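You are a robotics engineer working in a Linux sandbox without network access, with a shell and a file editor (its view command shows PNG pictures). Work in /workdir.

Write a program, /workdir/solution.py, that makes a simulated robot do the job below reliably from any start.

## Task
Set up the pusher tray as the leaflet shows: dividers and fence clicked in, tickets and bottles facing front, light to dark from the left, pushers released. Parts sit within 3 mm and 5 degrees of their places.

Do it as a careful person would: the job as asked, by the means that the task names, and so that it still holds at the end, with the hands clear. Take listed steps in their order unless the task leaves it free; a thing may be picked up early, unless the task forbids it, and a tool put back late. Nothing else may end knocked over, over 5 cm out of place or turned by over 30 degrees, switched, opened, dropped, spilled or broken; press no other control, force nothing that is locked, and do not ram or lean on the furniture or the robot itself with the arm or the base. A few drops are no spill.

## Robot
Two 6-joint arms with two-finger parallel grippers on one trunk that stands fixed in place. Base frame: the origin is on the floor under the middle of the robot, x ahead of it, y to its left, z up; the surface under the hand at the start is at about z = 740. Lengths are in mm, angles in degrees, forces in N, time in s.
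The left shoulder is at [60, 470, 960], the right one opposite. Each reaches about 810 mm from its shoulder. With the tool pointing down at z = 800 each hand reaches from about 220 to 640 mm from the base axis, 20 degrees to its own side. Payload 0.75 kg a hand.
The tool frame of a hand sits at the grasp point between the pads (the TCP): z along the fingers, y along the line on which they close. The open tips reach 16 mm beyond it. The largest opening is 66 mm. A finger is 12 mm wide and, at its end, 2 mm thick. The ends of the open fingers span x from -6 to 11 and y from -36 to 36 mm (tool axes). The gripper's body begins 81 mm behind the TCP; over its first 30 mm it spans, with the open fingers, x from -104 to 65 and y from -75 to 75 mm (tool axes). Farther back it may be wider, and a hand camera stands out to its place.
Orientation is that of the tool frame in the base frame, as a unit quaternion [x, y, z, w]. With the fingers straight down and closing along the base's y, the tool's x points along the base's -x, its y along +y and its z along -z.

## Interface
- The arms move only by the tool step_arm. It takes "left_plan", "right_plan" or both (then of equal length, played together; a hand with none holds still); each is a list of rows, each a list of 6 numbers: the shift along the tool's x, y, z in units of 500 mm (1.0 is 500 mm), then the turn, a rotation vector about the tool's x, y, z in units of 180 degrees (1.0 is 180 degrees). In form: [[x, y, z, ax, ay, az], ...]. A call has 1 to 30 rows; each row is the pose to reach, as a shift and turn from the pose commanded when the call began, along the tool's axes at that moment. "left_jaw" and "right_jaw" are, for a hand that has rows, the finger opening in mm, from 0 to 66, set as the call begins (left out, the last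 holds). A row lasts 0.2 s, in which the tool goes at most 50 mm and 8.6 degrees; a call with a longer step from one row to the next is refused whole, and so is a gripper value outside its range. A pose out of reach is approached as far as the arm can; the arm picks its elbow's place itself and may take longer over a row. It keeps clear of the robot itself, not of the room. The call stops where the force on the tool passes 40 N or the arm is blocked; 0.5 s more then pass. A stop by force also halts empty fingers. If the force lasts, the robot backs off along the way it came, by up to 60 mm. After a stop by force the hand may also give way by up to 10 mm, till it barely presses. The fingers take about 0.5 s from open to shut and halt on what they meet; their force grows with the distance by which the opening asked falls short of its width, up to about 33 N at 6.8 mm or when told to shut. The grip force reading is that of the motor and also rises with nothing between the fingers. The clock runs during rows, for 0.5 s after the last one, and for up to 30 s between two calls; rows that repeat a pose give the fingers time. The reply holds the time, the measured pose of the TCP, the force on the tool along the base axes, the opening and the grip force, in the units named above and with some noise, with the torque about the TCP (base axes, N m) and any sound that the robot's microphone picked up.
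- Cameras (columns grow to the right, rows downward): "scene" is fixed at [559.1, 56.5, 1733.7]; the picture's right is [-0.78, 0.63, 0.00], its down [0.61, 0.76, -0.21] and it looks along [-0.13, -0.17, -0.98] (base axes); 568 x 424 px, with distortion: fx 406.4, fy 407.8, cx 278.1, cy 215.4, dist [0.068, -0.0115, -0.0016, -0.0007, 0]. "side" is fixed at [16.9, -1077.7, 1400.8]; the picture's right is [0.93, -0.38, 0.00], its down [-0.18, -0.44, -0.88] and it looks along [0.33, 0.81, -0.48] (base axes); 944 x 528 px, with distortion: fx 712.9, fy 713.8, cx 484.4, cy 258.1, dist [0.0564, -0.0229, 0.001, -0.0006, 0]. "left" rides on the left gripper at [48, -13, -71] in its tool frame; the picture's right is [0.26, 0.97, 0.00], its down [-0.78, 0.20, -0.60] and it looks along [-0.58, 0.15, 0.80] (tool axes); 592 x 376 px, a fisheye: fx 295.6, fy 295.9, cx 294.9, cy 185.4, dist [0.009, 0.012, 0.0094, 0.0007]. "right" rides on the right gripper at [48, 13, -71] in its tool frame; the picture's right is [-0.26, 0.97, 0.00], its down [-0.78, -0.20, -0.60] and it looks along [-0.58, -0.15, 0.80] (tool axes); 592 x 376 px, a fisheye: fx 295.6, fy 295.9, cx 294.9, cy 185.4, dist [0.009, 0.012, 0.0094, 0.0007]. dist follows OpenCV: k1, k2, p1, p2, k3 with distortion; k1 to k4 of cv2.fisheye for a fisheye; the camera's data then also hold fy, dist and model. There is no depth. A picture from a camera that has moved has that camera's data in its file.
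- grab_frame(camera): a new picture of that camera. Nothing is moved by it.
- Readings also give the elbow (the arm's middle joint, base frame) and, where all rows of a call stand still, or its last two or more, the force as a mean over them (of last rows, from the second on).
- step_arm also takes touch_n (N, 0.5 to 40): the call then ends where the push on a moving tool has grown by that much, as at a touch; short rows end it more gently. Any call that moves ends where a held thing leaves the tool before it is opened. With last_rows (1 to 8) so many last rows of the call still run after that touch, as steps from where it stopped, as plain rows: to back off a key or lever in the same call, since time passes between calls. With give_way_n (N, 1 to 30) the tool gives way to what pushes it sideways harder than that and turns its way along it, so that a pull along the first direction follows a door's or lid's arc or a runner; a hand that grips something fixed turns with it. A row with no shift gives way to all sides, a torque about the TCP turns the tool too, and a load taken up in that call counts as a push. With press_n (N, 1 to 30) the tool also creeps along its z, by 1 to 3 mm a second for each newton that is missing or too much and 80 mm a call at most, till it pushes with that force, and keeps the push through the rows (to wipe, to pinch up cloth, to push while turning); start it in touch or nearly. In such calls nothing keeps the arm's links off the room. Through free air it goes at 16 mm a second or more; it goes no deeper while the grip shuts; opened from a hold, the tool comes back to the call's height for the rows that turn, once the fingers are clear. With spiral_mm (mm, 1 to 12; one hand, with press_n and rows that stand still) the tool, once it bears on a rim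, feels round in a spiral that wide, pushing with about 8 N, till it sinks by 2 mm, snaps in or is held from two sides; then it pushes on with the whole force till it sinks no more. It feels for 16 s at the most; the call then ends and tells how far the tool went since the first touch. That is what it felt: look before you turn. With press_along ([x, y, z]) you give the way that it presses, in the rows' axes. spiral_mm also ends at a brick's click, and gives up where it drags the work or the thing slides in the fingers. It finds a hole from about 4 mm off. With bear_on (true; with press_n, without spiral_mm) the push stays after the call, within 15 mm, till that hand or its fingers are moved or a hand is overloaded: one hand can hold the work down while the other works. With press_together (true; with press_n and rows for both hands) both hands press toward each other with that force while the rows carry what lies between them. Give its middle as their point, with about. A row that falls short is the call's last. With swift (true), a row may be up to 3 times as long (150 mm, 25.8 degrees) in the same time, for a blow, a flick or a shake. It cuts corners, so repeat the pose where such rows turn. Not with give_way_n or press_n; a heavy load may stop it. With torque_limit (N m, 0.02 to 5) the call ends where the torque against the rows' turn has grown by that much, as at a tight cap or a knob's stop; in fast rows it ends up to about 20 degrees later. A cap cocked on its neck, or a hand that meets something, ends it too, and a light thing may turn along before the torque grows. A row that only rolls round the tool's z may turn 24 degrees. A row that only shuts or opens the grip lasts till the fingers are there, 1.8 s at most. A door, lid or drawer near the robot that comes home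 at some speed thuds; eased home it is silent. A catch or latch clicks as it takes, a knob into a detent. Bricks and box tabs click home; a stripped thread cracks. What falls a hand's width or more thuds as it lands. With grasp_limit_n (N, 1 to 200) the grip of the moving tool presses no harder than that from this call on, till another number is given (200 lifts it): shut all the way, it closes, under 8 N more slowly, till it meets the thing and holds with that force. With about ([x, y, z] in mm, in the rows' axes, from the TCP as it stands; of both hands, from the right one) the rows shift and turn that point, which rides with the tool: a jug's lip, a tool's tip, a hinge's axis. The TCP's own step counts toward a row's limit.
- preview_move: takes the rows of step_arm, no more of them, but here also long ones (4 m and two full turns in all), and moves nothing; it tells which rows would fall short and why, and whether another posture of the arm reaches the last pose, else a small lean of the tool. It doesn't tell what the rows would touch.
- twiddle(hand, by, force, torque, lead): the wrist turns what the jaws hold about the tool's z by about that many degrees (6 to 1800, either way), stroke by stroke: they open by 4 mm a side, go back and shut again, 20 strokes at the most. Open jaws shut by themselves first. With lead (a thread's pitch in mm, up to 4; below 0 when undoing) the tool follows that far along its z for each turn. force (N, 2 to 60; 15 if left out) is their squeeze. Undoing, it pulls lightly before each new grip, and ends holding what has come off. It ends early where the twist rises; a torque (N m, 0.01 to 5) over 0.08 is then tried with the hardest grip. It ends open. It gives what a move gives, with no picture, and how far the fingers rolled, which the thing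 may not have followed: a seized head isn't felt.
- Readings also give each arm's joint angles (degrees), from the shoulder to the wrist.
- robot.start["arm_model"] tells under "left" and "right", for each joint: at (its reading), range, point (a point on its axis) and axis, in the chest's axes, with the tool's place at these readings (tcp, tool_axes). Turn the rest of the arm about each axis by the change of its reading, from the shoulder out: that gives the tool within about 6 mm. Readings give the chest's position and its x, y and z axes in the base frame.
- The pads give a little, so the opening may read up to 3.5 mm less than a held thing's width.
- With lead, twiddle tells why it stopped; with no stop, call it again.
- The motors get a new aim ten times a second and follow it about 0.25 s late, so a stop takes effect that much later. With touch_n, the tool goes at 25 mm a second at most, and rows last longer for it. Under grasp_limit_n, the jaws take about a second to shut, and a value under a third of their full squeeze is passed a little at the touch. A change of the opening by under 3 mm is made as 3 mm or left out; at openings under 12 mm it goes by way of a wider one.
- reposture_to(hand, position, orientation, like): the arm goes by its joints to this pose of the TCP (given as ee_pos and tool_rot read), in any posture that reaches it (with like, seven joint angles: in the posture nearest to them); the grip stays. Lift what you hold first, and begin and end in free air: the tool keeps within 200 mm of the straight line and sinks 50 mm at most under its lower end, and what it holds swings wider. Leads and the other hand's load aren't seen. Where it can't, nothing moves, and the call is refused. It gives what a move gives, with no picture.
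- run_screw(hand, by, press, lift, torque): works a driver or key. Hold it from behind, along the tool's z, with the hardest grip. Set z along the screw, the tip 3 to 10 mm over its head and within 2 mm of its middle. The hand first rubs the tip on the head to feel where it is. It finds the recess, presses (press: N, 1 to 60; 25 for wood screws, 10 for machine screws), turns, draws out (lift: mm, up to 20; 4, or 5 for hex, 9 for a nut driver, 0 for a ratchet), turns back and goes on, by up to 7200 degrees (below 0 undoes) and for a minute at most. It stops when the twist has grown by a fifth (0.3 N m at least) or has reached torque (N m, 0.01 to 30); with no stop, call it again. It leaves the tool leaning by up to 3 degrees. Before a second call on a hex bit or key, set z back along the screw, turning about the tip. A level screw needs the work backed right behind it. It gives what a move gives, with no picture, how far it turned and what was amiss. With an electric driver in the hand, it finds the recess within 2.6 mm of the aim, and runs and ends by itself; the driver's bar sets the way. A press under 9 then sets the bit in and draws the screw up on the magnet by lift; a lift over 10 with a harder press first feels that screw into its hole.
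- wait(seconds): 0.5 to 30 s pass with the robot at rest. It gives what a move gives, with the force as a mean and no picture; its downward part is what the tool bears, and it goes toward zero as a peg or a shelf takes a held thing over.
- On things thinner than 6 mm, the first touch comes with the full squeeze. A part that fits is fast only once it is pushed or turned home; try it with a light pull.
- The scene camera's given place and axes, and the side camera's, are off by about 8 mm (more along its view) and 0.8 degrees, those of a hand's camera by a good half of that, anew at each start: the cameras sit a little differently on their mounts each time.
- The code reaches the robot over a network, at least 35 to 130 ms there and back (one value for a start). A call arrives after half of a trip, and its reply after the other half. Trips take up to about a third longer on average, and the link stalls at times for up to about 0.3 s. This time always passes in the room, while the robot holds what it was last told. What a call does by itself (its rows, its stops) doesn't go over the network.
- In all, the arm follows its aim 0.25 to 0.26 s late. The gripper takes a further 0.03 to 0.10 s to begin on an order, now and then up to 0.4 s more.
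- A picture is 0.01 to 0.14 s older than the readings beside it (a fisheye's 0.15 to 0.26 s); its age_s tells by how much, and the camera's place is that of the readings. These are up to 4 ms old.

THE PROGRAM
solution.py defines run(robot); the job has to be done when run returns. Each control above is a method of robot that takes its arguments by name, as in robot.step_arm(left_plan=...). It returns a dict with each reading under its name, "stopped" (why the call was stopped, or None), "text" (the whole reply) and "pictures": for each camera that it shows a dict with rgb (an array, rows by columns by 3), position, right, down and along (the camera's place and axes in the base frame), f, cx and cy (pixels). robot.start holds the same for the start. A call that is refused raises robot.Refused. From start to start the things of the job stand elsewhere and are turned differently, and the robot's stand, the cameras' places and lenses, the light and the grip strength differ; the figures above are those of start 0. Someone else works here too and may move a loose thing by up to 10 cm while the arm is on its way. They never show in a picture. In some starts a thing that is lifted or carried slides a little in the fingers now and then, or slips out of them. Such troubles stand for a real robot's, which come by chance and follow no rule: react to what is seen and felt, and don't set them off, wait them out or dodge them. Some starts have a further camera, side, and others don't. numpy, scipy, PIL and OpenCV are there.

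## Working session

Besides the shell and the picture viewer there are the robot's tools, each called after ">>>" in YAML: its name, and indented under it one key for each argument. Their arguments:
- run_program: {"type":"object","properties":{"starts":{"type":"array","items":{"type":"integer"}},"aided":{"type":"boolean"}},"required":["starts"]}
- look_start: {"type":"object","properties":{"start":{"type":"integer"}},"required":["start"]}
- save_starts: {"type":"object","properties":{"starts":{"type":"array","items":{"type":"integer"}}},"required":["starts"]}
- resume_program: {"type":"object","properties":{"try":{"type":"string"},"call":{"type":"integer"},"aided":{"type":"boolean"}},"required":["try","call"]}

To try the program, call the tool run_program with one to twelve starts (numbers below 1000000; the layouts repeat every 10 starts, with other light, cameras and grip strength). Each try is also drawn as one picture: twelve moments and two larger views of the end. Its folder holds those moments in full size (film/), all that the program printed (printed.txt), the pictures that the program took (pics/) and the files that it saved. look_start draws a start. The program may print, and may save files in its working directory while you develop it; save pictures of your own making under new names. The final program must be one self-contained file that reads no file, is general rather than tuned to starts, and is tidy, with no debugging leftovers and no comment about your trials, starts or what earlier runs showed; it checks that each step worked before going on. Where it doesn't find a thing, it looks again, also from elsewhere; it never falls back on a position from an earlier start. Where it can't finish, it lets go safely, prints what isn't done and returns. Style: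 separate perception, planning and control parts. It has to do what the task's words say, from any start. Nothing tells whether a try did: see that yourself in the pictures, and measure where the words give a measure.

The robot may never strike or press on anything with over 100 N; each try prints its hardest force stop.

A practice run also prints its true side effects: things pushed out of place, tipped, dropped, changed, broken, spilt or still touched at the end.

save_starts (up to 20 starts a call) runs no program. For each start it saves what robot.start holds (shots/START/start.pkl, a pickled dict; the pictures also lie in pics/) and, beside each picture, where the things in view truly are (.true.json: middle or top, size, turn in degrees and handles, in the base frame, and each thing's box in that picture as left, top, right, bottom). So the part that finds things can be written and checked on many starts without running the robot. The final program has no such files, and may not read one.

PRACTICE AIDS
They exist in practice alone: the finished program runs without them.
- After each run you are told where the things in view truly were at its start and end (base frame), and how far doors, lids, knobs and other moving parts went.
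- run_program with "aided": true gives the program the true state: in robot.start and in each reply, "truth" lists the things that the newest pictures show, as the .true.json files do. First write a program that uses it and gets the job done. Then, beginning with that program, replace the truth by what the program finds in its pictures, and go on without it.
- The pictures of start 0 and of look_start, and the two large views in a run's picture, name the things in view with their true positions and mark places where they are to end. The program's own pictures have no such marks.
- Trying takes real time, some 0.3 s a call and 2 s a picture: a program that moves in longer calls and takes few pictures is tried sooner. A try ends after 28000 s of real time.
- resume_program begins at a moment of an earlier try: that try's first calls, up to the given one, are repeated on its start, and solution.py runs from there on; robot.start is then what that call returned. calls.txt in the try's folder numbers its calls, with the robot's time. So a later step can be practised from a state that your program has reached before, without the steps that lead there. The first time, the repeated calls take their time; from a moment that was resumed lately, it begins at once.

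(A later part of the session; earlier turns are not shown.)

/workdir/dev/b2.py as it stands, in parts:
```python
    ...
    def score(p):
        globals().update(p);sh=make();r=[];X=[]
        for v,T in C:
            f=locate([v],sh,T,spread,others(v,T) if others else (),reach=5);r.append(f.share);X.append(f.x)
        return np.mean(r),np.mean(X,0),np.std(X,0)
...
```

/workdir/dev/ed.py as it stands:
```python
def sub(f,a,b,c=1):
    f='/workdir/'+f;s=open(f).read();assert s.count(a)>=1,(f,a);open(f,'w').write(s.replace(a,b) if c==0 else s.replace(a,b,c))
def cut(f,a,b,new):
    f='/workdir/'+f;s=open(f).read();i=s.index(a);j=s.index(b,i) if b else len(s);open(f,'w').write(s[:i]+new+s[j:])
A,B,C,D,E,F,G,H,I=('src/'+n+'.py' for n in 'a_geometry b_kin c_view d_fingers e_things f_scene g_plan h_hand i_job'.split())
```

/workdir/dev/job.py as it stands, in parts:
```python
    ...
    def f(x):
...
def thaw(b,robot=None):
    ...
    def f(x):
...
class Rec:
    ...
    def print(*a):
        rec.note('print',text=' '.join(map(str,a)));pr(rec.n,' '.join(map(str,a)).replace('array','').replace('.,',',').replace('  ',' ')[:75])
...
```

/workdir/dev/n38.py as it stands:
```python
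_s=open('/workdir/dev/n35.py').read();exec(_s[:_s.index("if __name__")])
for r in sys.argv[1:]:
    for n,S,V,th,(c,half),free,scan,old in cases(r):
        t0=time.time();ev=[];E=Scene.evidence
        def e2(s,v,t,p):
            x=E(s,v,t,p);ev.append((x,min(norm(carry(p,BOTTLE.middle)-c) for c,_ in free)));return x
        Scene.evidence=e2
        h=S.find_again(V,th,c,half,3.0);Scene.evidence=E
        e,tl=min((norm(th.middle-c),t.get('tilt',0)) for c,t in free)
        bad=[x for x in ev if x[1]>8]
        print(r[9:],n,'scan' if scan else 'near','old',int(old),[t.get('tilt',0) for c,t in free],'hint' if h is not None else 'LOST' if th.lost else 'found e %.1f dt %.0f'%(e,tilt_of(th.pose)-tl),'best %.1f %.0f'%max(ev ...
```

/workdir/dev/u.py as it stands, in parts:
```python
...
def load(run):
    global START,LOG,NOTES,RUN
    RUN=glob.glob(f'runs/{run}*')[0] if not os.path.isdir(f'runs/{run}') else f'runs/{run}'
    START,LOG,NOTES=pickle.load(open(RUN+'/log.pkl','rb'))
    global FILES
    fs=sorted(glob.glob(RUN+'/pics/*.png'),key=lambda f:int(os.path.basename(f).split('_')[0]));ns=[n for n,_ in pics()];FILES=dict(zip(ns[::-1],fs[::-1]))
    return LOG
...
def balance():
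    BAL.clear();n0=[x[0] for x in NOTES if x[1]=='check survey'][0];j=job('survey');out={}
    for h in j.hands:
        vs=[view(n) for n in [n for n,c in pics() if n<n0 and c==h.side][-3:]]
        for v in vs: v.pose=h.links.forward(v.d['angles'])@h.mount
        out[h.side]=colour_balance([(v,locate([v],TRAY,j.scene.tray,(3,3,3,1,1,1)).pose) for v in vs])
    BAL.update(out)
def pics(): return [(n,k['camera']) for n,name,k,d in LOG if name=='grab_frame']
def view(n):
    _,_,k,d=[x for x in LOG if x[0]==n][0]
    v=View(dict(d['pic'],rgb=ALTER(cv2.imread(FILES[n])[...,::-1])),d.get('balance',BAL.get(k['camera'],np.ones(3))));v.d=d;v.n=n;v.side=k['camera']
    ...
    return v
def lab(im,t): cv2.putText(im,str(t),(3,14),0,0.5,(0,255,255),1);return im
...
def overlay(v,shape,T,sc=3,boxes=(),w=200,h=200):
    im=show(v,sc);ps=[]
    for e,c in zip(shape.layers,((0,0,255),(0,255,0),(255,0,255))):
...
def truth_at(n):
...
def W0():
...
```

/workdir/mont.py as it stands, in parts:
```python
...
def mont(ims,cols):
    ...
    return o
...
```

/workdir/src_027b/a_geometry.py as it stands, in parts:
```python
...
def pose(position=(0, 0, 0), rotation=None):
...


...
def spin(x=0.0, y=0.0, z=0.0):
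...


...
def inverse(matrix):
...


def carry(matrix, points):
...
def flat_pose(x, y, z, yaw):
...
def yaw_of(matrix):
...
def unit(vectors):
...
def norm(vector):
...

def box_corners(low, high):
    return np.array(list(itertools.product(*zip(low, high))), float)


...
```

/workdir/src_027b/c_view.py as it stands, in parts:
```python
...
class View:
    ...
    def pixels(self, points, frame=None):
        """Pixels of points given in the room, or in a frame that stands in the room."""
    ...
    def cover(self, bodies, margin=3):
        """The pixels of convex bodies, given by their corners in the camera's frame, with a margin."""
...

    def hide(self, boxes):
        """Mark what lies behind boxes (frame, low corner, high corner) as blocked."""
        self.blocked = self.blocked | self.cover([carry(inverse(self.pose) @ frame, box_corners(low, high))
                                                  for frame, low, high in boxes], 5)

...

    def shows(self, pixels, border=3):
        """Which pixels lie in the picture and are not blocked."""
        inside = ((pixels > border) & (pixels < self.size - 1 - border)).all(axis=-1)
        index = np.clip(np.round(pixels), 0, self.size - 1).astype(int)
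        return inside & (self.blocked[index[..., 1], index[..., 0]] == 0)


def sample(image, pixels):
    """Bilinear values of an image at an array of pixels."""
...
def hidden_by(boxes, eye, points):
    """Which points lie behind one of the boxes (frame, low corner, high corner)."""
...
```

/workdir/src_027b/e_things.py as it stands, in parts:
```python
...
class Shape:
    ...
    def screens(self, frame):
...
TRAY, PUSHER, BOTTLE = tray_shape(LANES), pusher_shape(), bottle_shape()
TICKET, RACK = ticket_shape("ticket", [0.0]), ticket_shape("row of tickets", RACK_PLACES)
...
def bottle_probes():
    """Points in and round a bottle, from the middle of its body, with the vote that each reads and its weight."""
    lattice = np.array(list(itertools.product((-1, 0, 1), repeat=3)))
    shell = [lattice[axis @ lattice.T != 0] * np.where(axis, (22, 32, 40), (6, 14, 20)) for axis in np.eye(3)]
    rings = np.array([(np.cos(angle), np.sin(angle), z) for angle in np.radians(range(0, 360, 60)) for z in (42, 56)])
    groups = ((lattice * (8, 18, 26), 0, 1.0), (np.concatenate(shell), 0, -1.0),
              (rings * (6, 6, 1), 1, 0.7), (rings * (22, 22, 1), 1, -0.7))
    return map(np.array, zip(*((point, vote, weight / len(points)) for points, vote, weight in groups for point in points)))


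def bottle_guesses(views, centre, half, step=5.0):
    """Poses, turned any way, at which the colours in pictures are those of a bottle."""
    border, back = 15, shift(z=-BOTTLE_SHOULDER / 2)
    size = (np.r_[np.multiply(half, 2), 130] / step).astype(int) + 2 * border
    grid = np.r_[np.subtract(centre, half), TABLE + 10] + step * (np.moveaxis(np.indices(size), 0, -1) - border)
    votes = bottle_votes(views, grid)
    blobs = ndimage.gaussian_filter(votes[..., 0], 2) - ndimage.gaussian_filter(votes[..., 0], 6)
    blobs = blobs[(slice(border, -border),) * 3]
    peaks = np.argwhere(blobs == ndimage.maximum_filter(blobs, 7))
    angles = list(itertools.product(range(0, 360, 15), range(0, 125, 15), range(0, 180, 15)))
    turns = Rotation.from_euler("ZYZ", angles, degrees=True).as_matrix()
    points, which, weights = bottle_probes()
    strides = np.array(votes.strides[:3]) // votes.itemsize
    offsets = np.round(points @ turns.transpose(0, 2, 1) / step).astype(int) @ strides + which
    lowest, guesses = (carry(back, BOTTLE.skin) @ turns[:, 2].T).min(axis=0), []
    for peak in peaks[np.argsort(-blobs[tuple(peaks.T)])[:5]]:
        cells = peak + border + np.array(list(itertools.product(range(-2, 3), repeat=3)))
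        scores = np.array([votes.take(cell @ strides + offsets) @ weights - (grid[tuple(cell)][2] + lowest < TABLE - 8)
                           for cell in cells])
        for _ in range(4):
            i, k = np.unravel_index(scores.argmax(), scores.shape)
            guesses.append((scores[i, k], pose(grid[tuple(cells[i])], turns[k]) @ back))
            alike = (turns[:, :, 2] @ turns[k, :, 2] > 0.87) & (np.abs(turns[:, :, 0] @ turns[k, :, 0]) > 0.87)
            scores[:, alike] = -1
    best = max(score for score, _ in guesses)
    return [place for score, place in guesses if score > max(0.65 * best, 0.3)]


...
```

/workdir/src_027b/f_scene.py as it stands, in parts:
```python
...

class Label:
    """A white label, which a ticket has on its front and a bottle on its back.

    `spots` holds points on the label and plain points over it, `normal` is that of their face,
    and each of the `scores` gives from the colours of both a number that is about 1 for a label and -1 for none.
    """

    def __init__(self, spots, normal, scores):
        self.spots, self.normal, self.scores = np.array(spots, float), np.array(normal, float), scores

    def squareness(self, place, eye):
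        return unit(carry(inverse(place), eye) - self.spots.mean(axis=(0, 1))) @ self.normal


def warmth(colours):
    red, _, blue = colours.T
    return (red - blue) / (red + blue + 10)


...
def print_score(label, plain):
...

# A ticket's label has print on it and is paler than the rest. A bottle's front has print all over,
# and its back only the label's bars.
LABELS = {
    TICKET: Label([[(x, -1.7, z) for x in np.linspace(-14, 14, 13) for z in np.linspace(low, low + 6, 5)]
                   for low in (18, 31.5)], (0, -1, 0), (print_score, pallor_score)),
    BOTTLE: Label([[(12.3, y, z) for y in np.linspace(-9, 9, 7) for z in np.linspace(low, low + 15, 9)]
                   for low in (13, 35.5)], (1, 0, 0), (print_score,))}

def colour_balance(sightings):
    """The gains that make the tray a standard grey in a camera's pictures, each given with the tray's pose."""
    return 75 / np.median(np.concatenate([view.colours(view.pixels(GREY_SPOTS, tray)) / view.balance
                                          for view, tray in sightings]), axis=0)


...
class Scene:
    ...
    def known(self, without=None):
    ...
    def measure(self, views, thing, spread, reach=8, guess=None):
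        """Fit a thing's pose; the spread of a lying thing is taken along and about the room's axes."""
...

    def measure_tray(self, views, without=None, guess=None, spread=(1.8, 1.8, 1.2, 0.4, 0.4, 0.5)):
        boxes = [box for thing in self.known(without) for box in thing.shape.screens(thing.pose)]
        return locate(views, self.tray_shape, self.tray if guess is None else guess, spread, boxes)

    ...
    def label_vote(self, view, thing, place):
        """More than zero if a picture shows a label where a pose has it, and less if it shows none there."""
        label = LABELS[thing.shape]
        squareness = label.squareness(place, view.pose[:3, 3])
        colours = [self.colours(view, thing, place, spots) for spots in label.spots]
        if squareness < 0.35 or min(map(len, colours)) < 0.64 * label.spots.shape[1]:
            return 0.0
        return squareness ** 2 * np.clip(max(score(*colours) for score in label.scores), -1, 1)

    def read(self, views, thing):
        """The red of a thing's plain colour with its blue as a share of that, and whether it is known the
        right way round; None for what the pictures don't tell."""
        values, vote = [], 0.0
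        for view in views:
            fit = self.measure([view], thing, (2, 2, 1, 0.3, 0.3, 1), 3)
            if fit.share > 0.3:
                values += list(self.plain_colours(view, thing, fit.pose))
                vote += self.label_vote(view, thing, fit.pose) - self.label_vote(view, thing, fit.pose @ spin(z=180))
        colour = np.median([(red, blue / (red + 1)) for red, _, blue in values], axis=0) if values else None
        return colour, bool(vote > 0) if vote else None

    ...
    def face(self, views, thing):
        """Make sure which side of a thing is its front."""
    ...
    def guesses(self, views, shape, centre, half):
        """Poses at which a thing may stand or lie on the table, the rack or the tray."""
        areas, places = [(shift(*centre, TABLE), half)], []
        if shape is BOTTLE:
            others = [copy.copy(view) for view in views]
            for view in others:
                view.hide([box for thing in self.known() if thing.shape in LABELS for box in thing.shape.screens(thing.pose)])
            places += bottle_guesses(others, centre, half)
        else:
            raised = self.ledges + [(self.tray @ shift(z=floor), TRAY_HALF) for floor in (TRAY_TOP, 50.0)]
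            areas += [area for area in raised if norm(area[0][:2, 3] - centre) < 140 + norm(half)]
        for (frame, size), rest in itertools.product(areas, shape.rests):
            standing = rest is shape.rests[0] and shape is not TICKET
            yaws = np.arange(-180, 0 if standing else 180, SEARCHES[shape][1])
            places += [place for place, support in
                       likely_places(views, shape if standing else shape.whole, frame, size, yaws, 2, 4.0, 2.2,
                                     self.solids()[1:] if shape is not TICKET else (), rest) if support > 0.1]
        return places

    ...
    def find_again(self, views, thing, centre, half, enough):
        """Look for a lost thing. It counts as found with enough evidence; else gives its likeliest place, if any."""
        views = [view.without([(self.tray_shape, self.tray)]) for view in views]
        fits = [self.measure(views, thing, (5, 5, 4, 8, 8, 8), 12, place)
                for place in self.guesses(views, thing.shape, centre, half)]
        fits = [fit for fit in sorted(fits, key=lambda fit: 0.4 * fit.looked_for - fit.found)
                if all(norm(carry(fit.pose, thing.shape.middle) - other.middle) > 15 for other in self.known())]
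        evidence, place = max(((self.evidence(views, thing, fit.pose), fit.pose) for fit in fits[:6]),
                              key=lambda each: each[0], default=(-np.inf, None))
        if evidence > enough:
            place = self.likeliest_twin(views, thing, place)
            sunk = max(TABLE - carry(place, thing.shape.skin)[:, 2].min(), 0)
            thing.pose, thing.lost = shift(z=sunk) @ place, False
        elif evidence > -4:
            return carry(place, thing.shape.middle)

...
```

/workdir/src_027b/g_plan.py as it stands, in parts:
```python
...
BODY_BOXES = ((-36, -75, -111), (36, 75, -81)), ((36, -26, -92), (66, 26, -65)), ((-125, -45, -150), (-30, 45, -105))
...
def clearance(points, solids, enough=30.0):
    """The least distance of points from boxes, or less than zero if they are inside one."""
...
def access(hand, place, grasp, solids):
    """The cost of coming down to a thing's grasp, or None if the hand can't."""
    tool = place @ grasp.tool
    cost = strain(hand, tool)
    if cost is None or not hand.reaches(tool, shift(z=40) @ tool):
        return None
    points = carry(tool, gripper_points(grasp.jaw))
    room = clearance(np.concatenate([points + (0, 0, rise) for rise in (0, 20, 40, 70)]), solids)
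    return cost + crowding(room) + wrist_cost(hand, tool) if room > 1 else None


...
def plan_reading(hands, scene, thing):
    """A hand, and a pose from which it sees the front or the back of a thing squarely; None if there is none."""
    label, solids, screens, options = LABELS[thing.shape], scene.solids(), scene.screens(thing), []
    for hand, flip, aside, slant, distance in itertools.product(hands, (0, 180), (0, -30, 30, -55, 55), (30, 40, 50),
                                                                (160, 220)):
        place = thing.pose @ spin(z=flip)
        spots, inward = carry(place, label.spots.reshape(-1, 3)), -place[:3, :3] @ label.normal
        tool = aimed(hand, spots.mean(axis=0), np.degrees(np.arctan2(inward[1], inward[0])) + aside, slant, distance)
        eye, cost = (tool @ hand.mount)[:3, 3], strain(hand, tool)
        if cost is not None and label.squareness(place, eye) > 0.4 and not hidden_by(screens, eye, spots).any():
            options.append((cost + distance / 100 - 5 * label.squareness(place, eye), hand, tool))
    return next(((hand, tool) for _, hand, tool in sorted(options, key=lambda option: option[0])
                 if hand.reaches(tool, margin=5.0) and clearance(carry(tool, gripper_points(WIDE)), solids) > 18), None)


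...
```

View /workdir/v/a.png

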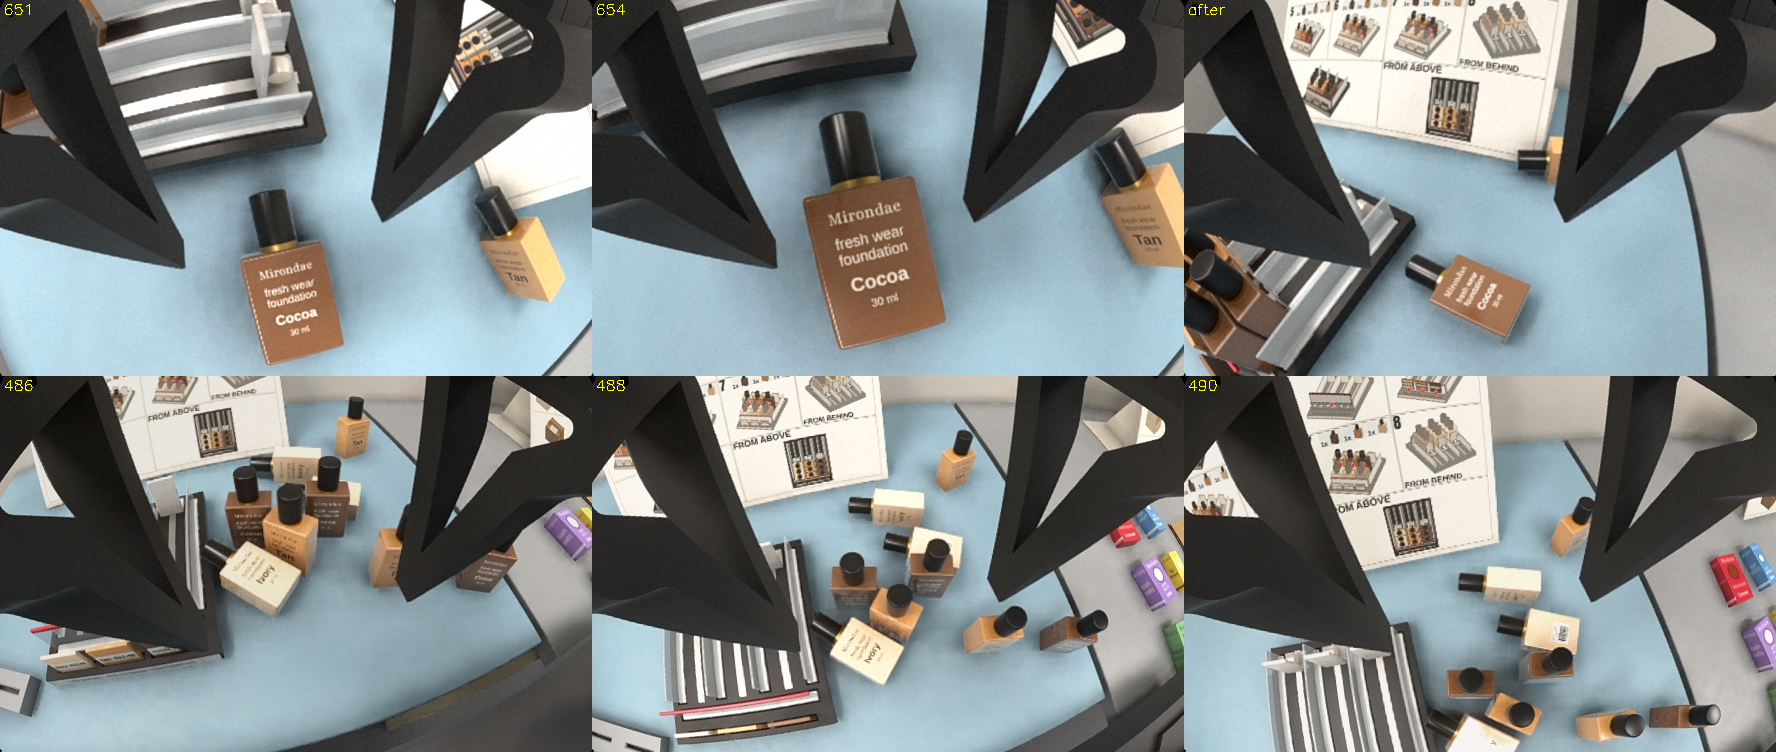

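```bash
cd /workdir && cat > dev/n41.py <<'X'
exec(open('/workdir/dev/u.py').read())
load('028_start129');print([(n,k['thing'],k['pose'][:3,3].round(),round(yaw_of(k['pose']))) for n,t,k in NOTES if t=='identify'])
j=thaw([x for x in NOTES if x[1].startswith('check') and x[0]==494][-1][2]['state']);S=j.scene
th=min(S.things,key=lambda t:norm(t.pose[:2,3]-(380,-218)));v=view(496)
for n in (486,488,490,492,494,496):
    v=view(n);f=S.measure([v],th,(2,2,1,.3,.3,1),3);print(n,round(f.share,2),S.label_vote(v,th,f.pose),S.label_vote(v,th,f.pose@spin(z=180)))
ims=[overlay(v,BOTTLE,f.pose,3,S.screens(th))]
for t in S.known():
    if t.shape is BOTTLE and not t.stands: ims.append(overlay(view(488),BOTTLE.whole,t.pose,3))
cv2.imwrite('v/a.png',mont(ims,2))
X
python3 dev/n41.py
```

```text
[(268, 'tan ticket', array([286., 109., 745.]), -104), (321, 'ivory bottle', array([ 296., -212.,  740.]), 2), (494, 'tan bottle', array([ 381., -218.,  741.]), -42), (778, 'ivory bottle', array([ 295., -211.,  742.]), 145), (867, 'tan bottle', array([ 295., -211.,  740.]), 41), (916, 'ivory bottle', array([ 298., -212.,  740.]), 41), (965, 'ivory bottle', array([ 421., -184.,  740.]), -60), (1003, 'ivory bottle', array([ 423., -186.,  741.]), -59)]
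486 0.74 0.0 0.0
488 0.95 0.0 0.0
490 0.7 0.0 0.0
492 0.0 0.0 0.0
494 0.7 0.0 0.0
496 0.49 -0.1798284119742314 0.0
```

View /workdir/v/a.png

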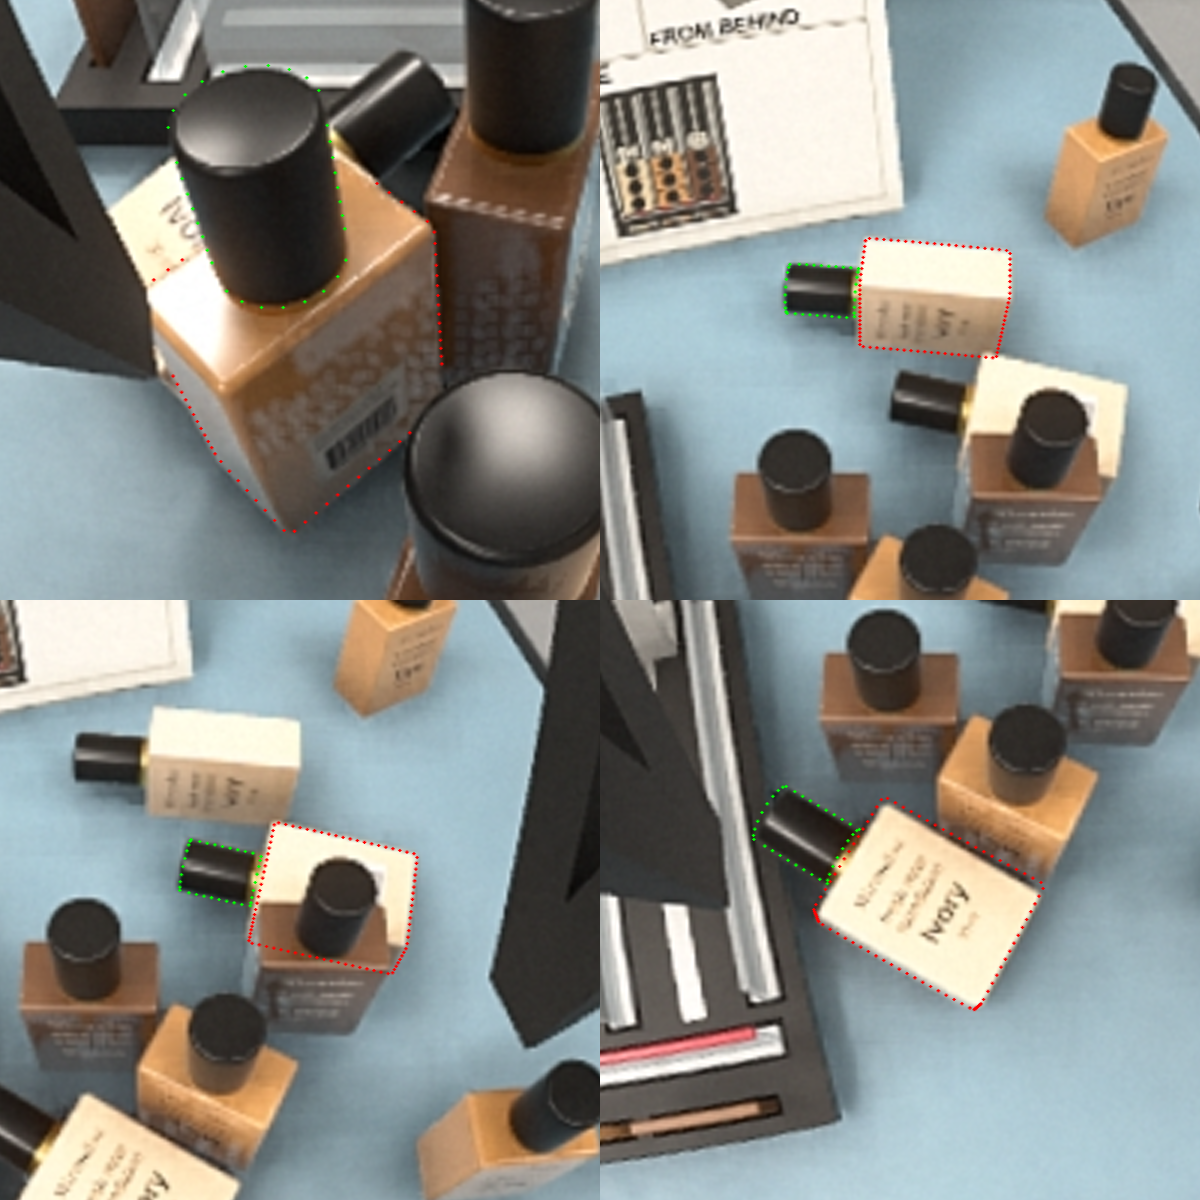

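```bash
cd /workdir && cat > dev/n42.py <<'X'
exec(open('/workdir/dev/u.py').read())
out=[]
for r in sorted(os.path.basename(p) for pre in('021','026','027','028') for p in glob.glob(f'runs/{pre}_*')):
    try: load(r)
    except Exception: continue
    if 'truth' not in START: continue
    if not any('balance' in d for _,_,_,d in LOG): balance()
    W=W0()
    for n,t,k in NOTES:
        if t!='identify' or 'bottle' not in k['thing']: continue
        S=thaw([x for x in NOTES if x[1].startswith('check') and x[0]<=n][-1][2]['state']).scene
        m=[a for a,c in pics() if a>n][0]
        if 'identify' not in [d for a,_,_,d in LOG if a==m][0]['stack']: continue
        th=min(S.things,key=lambda t:norm(t.pose-k['pose']));v=view(m)
        T=[W@flat_pose(*x['centre'],x['yaw']+90) for x in truth_at(m) if 'bottle' in x['name']]
        if not T: continue
        T=min(T,key=lambda T:norm(T[:3,3]-th.middle))
        if norm(T[:3,3]-th.middle)>12: continue
        th.pose=S.measure([v],th,(4,4,1.5,.5,.5,8),12).pose;f=S.measure([v],th,(2,2,1,.3,.3,1),3)
        P=f.pose if f.pose[:3,0]@T[:3,0]>0 else f.pose@spin(z=180)
        L=LABELS[BOTTLE];back=L.squareness(P,v.pose[:3,3])>0;Q=P if back else P@spin(z=180)
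        g=np.array([(12.3,y,z) for z in np.linspace(58,2,113) for y in np.linspace(-22,22,89)]);patch=sample(v.smooth*v.balance,v.pixels(g,Q)).reshape(113,89,3)
        ok=(v.shows(v.pixels(g,Q))&~hidden_by(S.screens(th),v.pose[:3,3],carry(Q,g))).reshape(113,89)
        out.append((r,m,back,L.squareness(Q,v.pose[:3,3]),S.label_vote(v,th,Q),patch,ok))
pickle.dump(out,open('dev/labels.pkl','wb'))
for b in(True,False): print(b,np.sort([o[4] for o in out if o[2]==b]).round(2))
ims=[lab(np.clip(o[5]*(130/np.median(o[5][...,0])),0,255).astype(np.uint8)[...,::-1].copy(),'%d %.2f'%(o[2],o[4])) for o in sorted(out,key=lambda o:(o[2],o[4]))]
cv2.imwrite('v/a.png',mont(ims,18))
X
python3 dev/n42.py
```

```text
True [-0.18 -0.17 -0.12  0.05  0.18  0.38  0.41  0.55  0.56  0.57  0.58  0.58  0.58  0.59  0.59  0.59  0.59  0.6   0.6   0.6   0.6 ]
False [-0.61 -0.61 -0.6  -0.6  -0.6  -0.6  -0.6  -0.6  -0.6  -0.6  -0.6  -0.6  -0.6  -0.6  -0.6  -0.6  -0.6  -0.6  -0.6  -0.6  -0.59 -0.59 -0.59 -0.59 -0.59 -0.59 -0.59 -0.59 -0.59 -0.59 -0.59 -0.59 -0.59
 -0.59 -0.59 -0.59 -0.59 -0.59 -0.59 -0.59 -0.59 -0.59 -0.59 -0.59 -0.59 -0.59 -0.59 -0.59 -0.59 -0.59 -0.58 -0.58 -0.58 -0.58 -0.58 -0.58 -0.58 -0.58 -0.58 -0.58 -0.58 -0.58 -0.58 -0.58 -0.58 -0.58
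 -0.58 -0.58 -0.57 -0.57 -0.57 -0.57 -0.57 -0.57 -0.57 -0.56 -0.56 -0.55 -0.54 -0.54 -0.52 -0.52 -0.52 -0.51 -0.5  -0.5  -0.5  -0.5  -0.47 -0.46 -0.46 -0.46 -0.46 -0.46 -0.45 -0.45 -0.45 -0.45 -0.45
 -0.45 -0.45 -0.44 -0.44 -0.44 -0.44 -0.44 -0.44 -0.44 -0.44 -0.44 -0.44 -0.43 -0.43 -0.43 -0.43 -0.43 -0.43 -0.43 -0.43 -0.43 -0.43 -0.43 -0.43 -0.43 -0.42 -0.42 -0.42 -0.42 -0.42 -0.42 -0.42 -0.42
 -0.42 -0.42 -0.42 -0.42 -0.42 -0.42 -0.41 -0.41 -0.4  -0.39 -0.33 -0.33 -0.33 -0.32 -0.32 -0.32 -0.31 -0.31 -0.31 -0.31 -0.31 -0.31 -0.31 -0.31 -0.31 -0.31 -0.31 -0.31 -0.3  -0.3  -0.28 -0.28 -0.27
 -0.26 -0.26 -0.26 -0.26 -0.26 -0.25 -0.22 -0.22 -0.19 -0.19 -0.19 -0.18 -0.18 -0.17]
```

View /workdir/v/a.png

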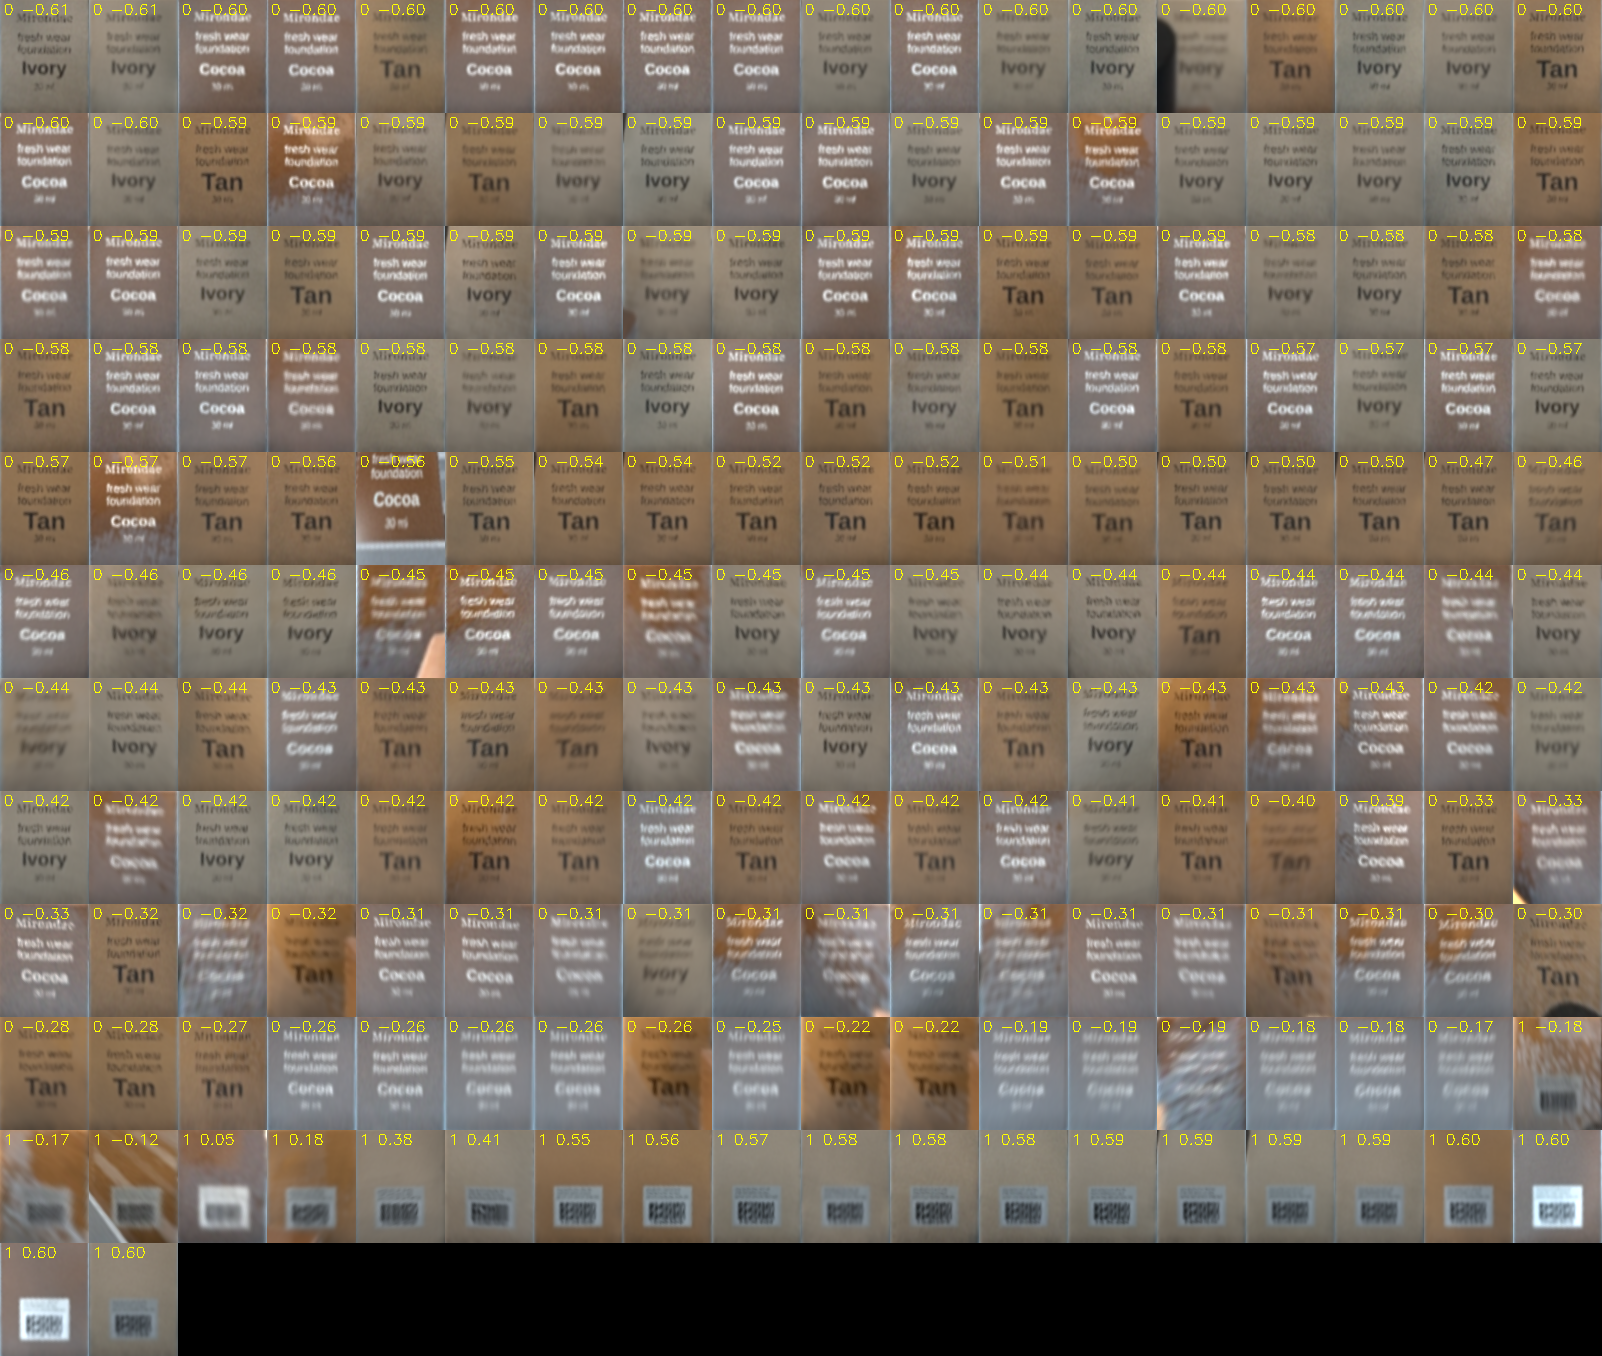

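```bash
cd /workdir && cat > dev/n43.py <<'X'
exec(open('/workdir/dev/u.py').read())
out=pickle.load(open('dev/labels.pkl','rb'))
def at(p,ys,zs): 
    g=np.array([((y+22)*2,(58-z)*2) for y in ys for z in zs]);return sample(p,g)
L=np.linspace
def feats(p):
    bars=at(p,L(-8,8,9),L(13.5,21.5,5));frame=np.r_[at(p,(-11.3,11.3),L(12,24,9)),at(p,L(-9,9,7),(10,))]
    sides=at(p,(-11.3,11.3),L(12,24,9))
    name=at(p,L(-9,9,7),L(13,28,9));plain=at(p,L(-9,9,7),L(35.5,50.5,9))
    return [np.log(frame[:,2].mean()/bars[:,2].mean()),np.log(frame.mean()/bars.mean()),np.log(sides.mean()/bars.mean()),np.log(np.median(frame[:,1])/np.median(bars[:,1])),print_score(name,plain)]
F=np.array([feats(o[5]) for o in out]);b=np.array([o[2] for o in out])
for i in range(F.shape[1]): print(i,'back',np.sort(F[b,i])[:8],'front',np.sort(F[~b,i])[-6:])
X
python3 dev/n43.py
```

```text
0 back [0.23 0.24 0.26 0.32 0.32 0.33 0.33 0.34] front [0.12 0.15 0.17 0.18 0.18 0.3 ]
1 back [0.24 0.29 0.3  0.35 0.36 0.37 0.38 0.38] front [0.13 0.13 0.13 0.15 0.15 0.2 ]
2 back [0.29 0.32 0.33 0.41 0.41 0.41 0.41 0.42] front [0.15 0.15 0.15 0.15 0.16 0.16]
3 back [0.29 0.29 0.31 0.38 0.4  0.4  0.41 0.41] front [0.08 0.09 0.1  0.1  0.1  0.12]
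4 back [-1.73 -1.13 -0.65  0.12  0.38  1.57  1.59  2.24] front [-0.71 -0.66 -0.61 -0.57 -0.51 -0.51]
```

```bash
cd /workdir && PYTHONPATH=dev python3 - <<'X'
from ed import *
cut(F,'class Label:','def warmth(','''class Label:
    """A white label, which a ticket has on its front and a bottle on its back.

    `normal` is that of its face. Each of the `tests` is a score with two sets of points on that face;
    from their colours it gives a number that is about 1 for a label and -1 for none.
    """

    def __init__(self, normal, *tests):
        self.normal, self.tests = np.array(normal, float), tests
        self.spots = np.concatenate([spots for test in tests for spots in test[1:]])

    def squareness(self, place, eye):
        return unit(carry(inverse(place), eye) - self.spots.mean(axis=0)) @ self.normal


''')
cut(F,"# A ticket's label has print on it","def colour_balance(",'''def bars_score(bars, margin):
    return np.log((np.median(margin[:, 1]) + 1) / (np.median(bars[:, 1]) + 1)) / 0.1 - 2


# A ticket's label has print on it and is paler than the rest. A bottle's front has print all over,
# and its back only the label, with a dark block of bars.
TICKET_BANDS = [lattice(np.linspace(-14, 14, 13), [-1.7], np.linspace(low, low + 6, 5)) for low in (18, 31.5)]
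BOTTLE_BANDS = [lattice([12.3], np.linspace(-9, 9, 7), np.linspace(low, low + 15, 9)) for low in (13, 35.5)]
BARS = lattice([12.3], range(-8, 9, 2), np.linspace(13.5, 21.5, 5))
BARS_MARGIN = np.concatenate([lattice([12.3], (-11.3, 11.3), np.linspace(12, 24, 9)),
                              lattice([12.3], range(-9, 10, 3), [10])])
LABELS = {TICKET: Label((0, -1, 0), (print_score, *TICKET_BANDS), (pallor_score, *TICKET_BANDS)),
          BOTTLE: Label((1, 0, 0), (print_score, *BOTTLE_BANDS), (bars_score, BARS, BARS_MARGIN))}


''')
cut(F,"        squareness = label.squareness(place, view.pose[:3, 3])\n","    def read(self","""        squareness, scores = label.squareness(place, view.pose[:3, 3]), []
        for score, *sets in label.tests:
            colours = [self.colours(view, thing, place, spots) for spots in sets]
            if squareness < 0.35 or any(len(seen) < 0.64 * len(spots) for seen, spots in zip(colours, sets)):
                return 0.0
            scores.append(score(*colours))
        return squareness ** 2 * np.clip(max(scores), -1, 1)

""")
sub(A,'''def box_corners(low, high):
    return np.array(list(itertools.product(*zip(low, high))), float)
''','''def lattice(*values):
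    """All points that have one of the given values on each axis."""
    return np.array(list(itertools.product(*values)), float)


def box_corners(low, high):
    return lattice(*zip(low, high))
''')
sub(G,"carry(place, label.spots.reshape(-1, 3))","carry(place, label.spots)")
sub(E,'''    lattice = np.array(list(itertools.product((-1, 0, 1), repeat=3)))
    shell = [lattice[axis @ lattice.T != 0] * np.where(axis, (22, 32, 40), (6, 14, 20)) for axis in np.eye(3)]''','''    cube = lattice(*3 * [(-1, 0, 1)])
    shell = [cube[cube @ axis != 0] * np.where(axis, (22, 32, 40), (6, 14, 20)) for axis in np.eye(3)]''')
sub(E,"groups = ((lattice * (8, 18, 26)","groups = ((cube * (8, 18, 26)")
sub(E,"np.array(list(itertools.product(range(-2, 3), repeat=3)))","lattice(*3 * [range(-2, 3)]).astype(int)")
sub(E,"    angles = list(itertools.product(range(0, 360, 15), range(0, 125, 15), range(0, 180, 15)))","    angles = lattice(range(0, 360, 15), range(0, 125, 15), range(0, 180, 15))")
sub(G,'''    room = clearance(np.concatenate([points + (0, 0, rise) for rise in (0, 20, 40, 70)]), solids)
''','''    corners = np.concatenate([carry(frame, box_corners(low, high)) for frame, low, high in solids])
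    room = min(clearance(np.concatenate([points + (0, 0, rise) for rise in (0, 20, 40, 70)]), solids),
               clearance(corners, [(tool, *np.array(box)) for box in BODY_BOXES]))
''')
cut(F,"            others = [copy.copy(view) for view in views]","        else:\n            raised","            places += bottle_guesses(views, centre, half)\n")
sub(F,"        views = [view.without([(self.tray_shape, self.tray)]) for view in views]\n","        views = self.apart(views, thing)\n")
sub(F,'''    def measure_tray(self''','''    def apart(self, views, thing):
        """Copies of pictures without the tray's edges and the other coloured things, which could pass for a thing."""
        copies = [view.without(self.tray_shape, self.tray) for view in views]
        for view in copies:
            view.hide([box for other in self.known(thing) if other.shape in LABELS
                       for box in other.shape.screens(other.pose)], 2)
        return copies

    def measure_tray(self''')
cut(C,"    def hide(self, boxes):","    def shows(self",'''    def hide(self, boxes, margin=5):
        """Mark what lies behind boxes (frame, low corner, high corner) as blocked."""
        self.blocked = self.blocked | self.cover([carry(inverse(self.pose) @ frame, box_corners(low, high))
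                                                  for frame, low, high in boxes], margin)

    def without(self, shape, place):
        """A copy in which the edges of a thing are blocked."""
        other, parts = copy.copy(self), np.linspace(0, 1, 9)[:, None]
        other.blocked = self.blocked.copy()
        for start, end, _, _ in (edge for edges in shape.layers for edge in edges.listed):
            line = self.pixels(np.array(start) + parts * np.subtract(end, start), place)
            cv2.polylines(other.blocked, [np.round(line).astype(np.int32)], False, 1, 3)
        return other

''')
X
(python3 dev/n38.py 027_start5058 027_start120 027_start121 027_start122 027_start123 027_start124 027_start125 027_start126 027_start127 027_start129 > v/o1.txt 2>&1 &) ; python3 dev/n38.py 028_start121 028_start129 028_start131 028_start133 > v/o2.txt 2>&1; sleep 30; cat v/o1.txt v/o2.txt
```

```text
120 562 near old 0 [90] hint best 1.8 1 bad -3.0 11s
120 633 near old 0 [90] found e 0.8 dt 2 best 3.5 0 bad -4.8 11s
121 425 near old 1 [45] hint best 1.4 1 bad -5.9 12s
121 475 scan old 0 [45] hint best 1.6 2 bad -4.0 16s
122 803 near old 0 [72] hint best 1.5 2 bad -7.9 9s
123 350 near old 0 [79] hint best 1.6 2 bad -3.3 10s
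123 419 near old 1 [90] found e 1.4 dt 1 best 4.5 1 bad -8.0 10s
123 505 near old 1 [90] hint best -3.6 33 bad -3.6 9s
123 558 scan old 0 [90] hint best -1.8 29 bad -1.8 14s
123 875 near old 1 [90, 90] hint best 3.0 1  10s
124 394 near old 0 [86] LOST best -5.1 10 bad -5.1 10s
124 416 scan old 0 [86] hint best -2.6 6 bad -3.9 14s
126 569 near old 0 [90] found e 3.2 dt 4 best 4.4 3 bad -1.4 10s
126 591 scan old 0 [90] hint best 1.3 4 bad -3.2 17s
126 717 near old 0 [90] hint best 2.4 2 bad -7.4 9s
126 739 scan old 0 [90] hint best 1.2 1 bad -5.1 16s
127 740 near old 0 [0] found e 1.8 dt 0 best 7.3 2 bad -8.2 13s
129 353 near old 1 [90] hint best 0.8 8 bad -4.3 11s
129 379 near old 1 [90, 90] found e 3.5 dt 0 best 4.8 3 bad -2.8 11s
129 401 scan old 0 [90] hint best -1.9 254 bad -1.9 18s
129 413 near old 0 [90] found e 2.8 dt -2 best 4.0 3 bad -2.1 10s
121 430 near old 0 [90] hint best 2.6 2 bad -3.6 10s
121 501 near old 0 [86] hint best 1.3 1 bad -8.0 13s
121 651 near old 0 [90] hint best 2.4 3  11s
121 796 near old 0 [79] found e 4.9 dt -4 best 3.1 5 bad -4.2 10s
121 817 scan old 0 [79] hint best 1.3 8 bad -5.1 13s
121 849 near old 0 [86] hint best 2.5 1 bad -4.1 10s
121 869 scan old 0 [86] hint best -3.8 30 bad -3.8 15s
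129 349 near old 1 [80, 0] hint best 2.9 2 bad -8.7 14s
129 370 scan old 0 [80, 0] hint best 2.7 3 bad -5.5 16s
129 438 near old 0 [90] hint best 1.8 2 bad -5.6 9s
129 484 near old 1 [90] found e 1.5 dt 0 best 4.2 2 bad -0.7 12s
129 624 near old 1 [90] found e 2.6 dt -2 best 5.6 2 bad -2.0 9s
129 681 near old 0 [80] hint best 0.6 2 bad -5.0 10s
129 702 scan old 0 [80] hint best 0.4 5 bad -3.7 12s
129 835 near old 1 [90] found e 2.3 dt -0 best 5.0 2  11s
129 993 near old 1 [0] found e 1.6 dt 0 best 7.2 2 bad -9.9 13s
131 403 near old 0 [23] hint best 2.1 3 bad -4.3 11s
131 449 near old 0 [86] hint best 0.8 1 bad -4.3 12s
131 573 near old 1 [90, 90] found e 1.5 dt -0 best 5.6 2  12s
131 753 near old 1 [90] found e 0.6 dt 0 best 3.3 0 bad -7.5 10s
131 856 near old 1 [90] found e 1.6 dt 0 best 4.6 1 bad -2.4 10s
131 891 near old 1 [90] found e 1.8 dt 3 best 4.4 2 bad -4.1 11s
133 397 near old 1 [90] found e 1.3 dt 1 best 3.1 1 bad -5.5 10s
133 510 near old 1 [90] found e 1.2 dt 1 best 3.8 1 bad -3.3 9s
133 569 near old 1 [90] found e 2.3 dt -0 best 6.2 2 bad -1.1 9s
133 718 near old 0 [80] hint best -1.4 1 bad -4.8 10s
```

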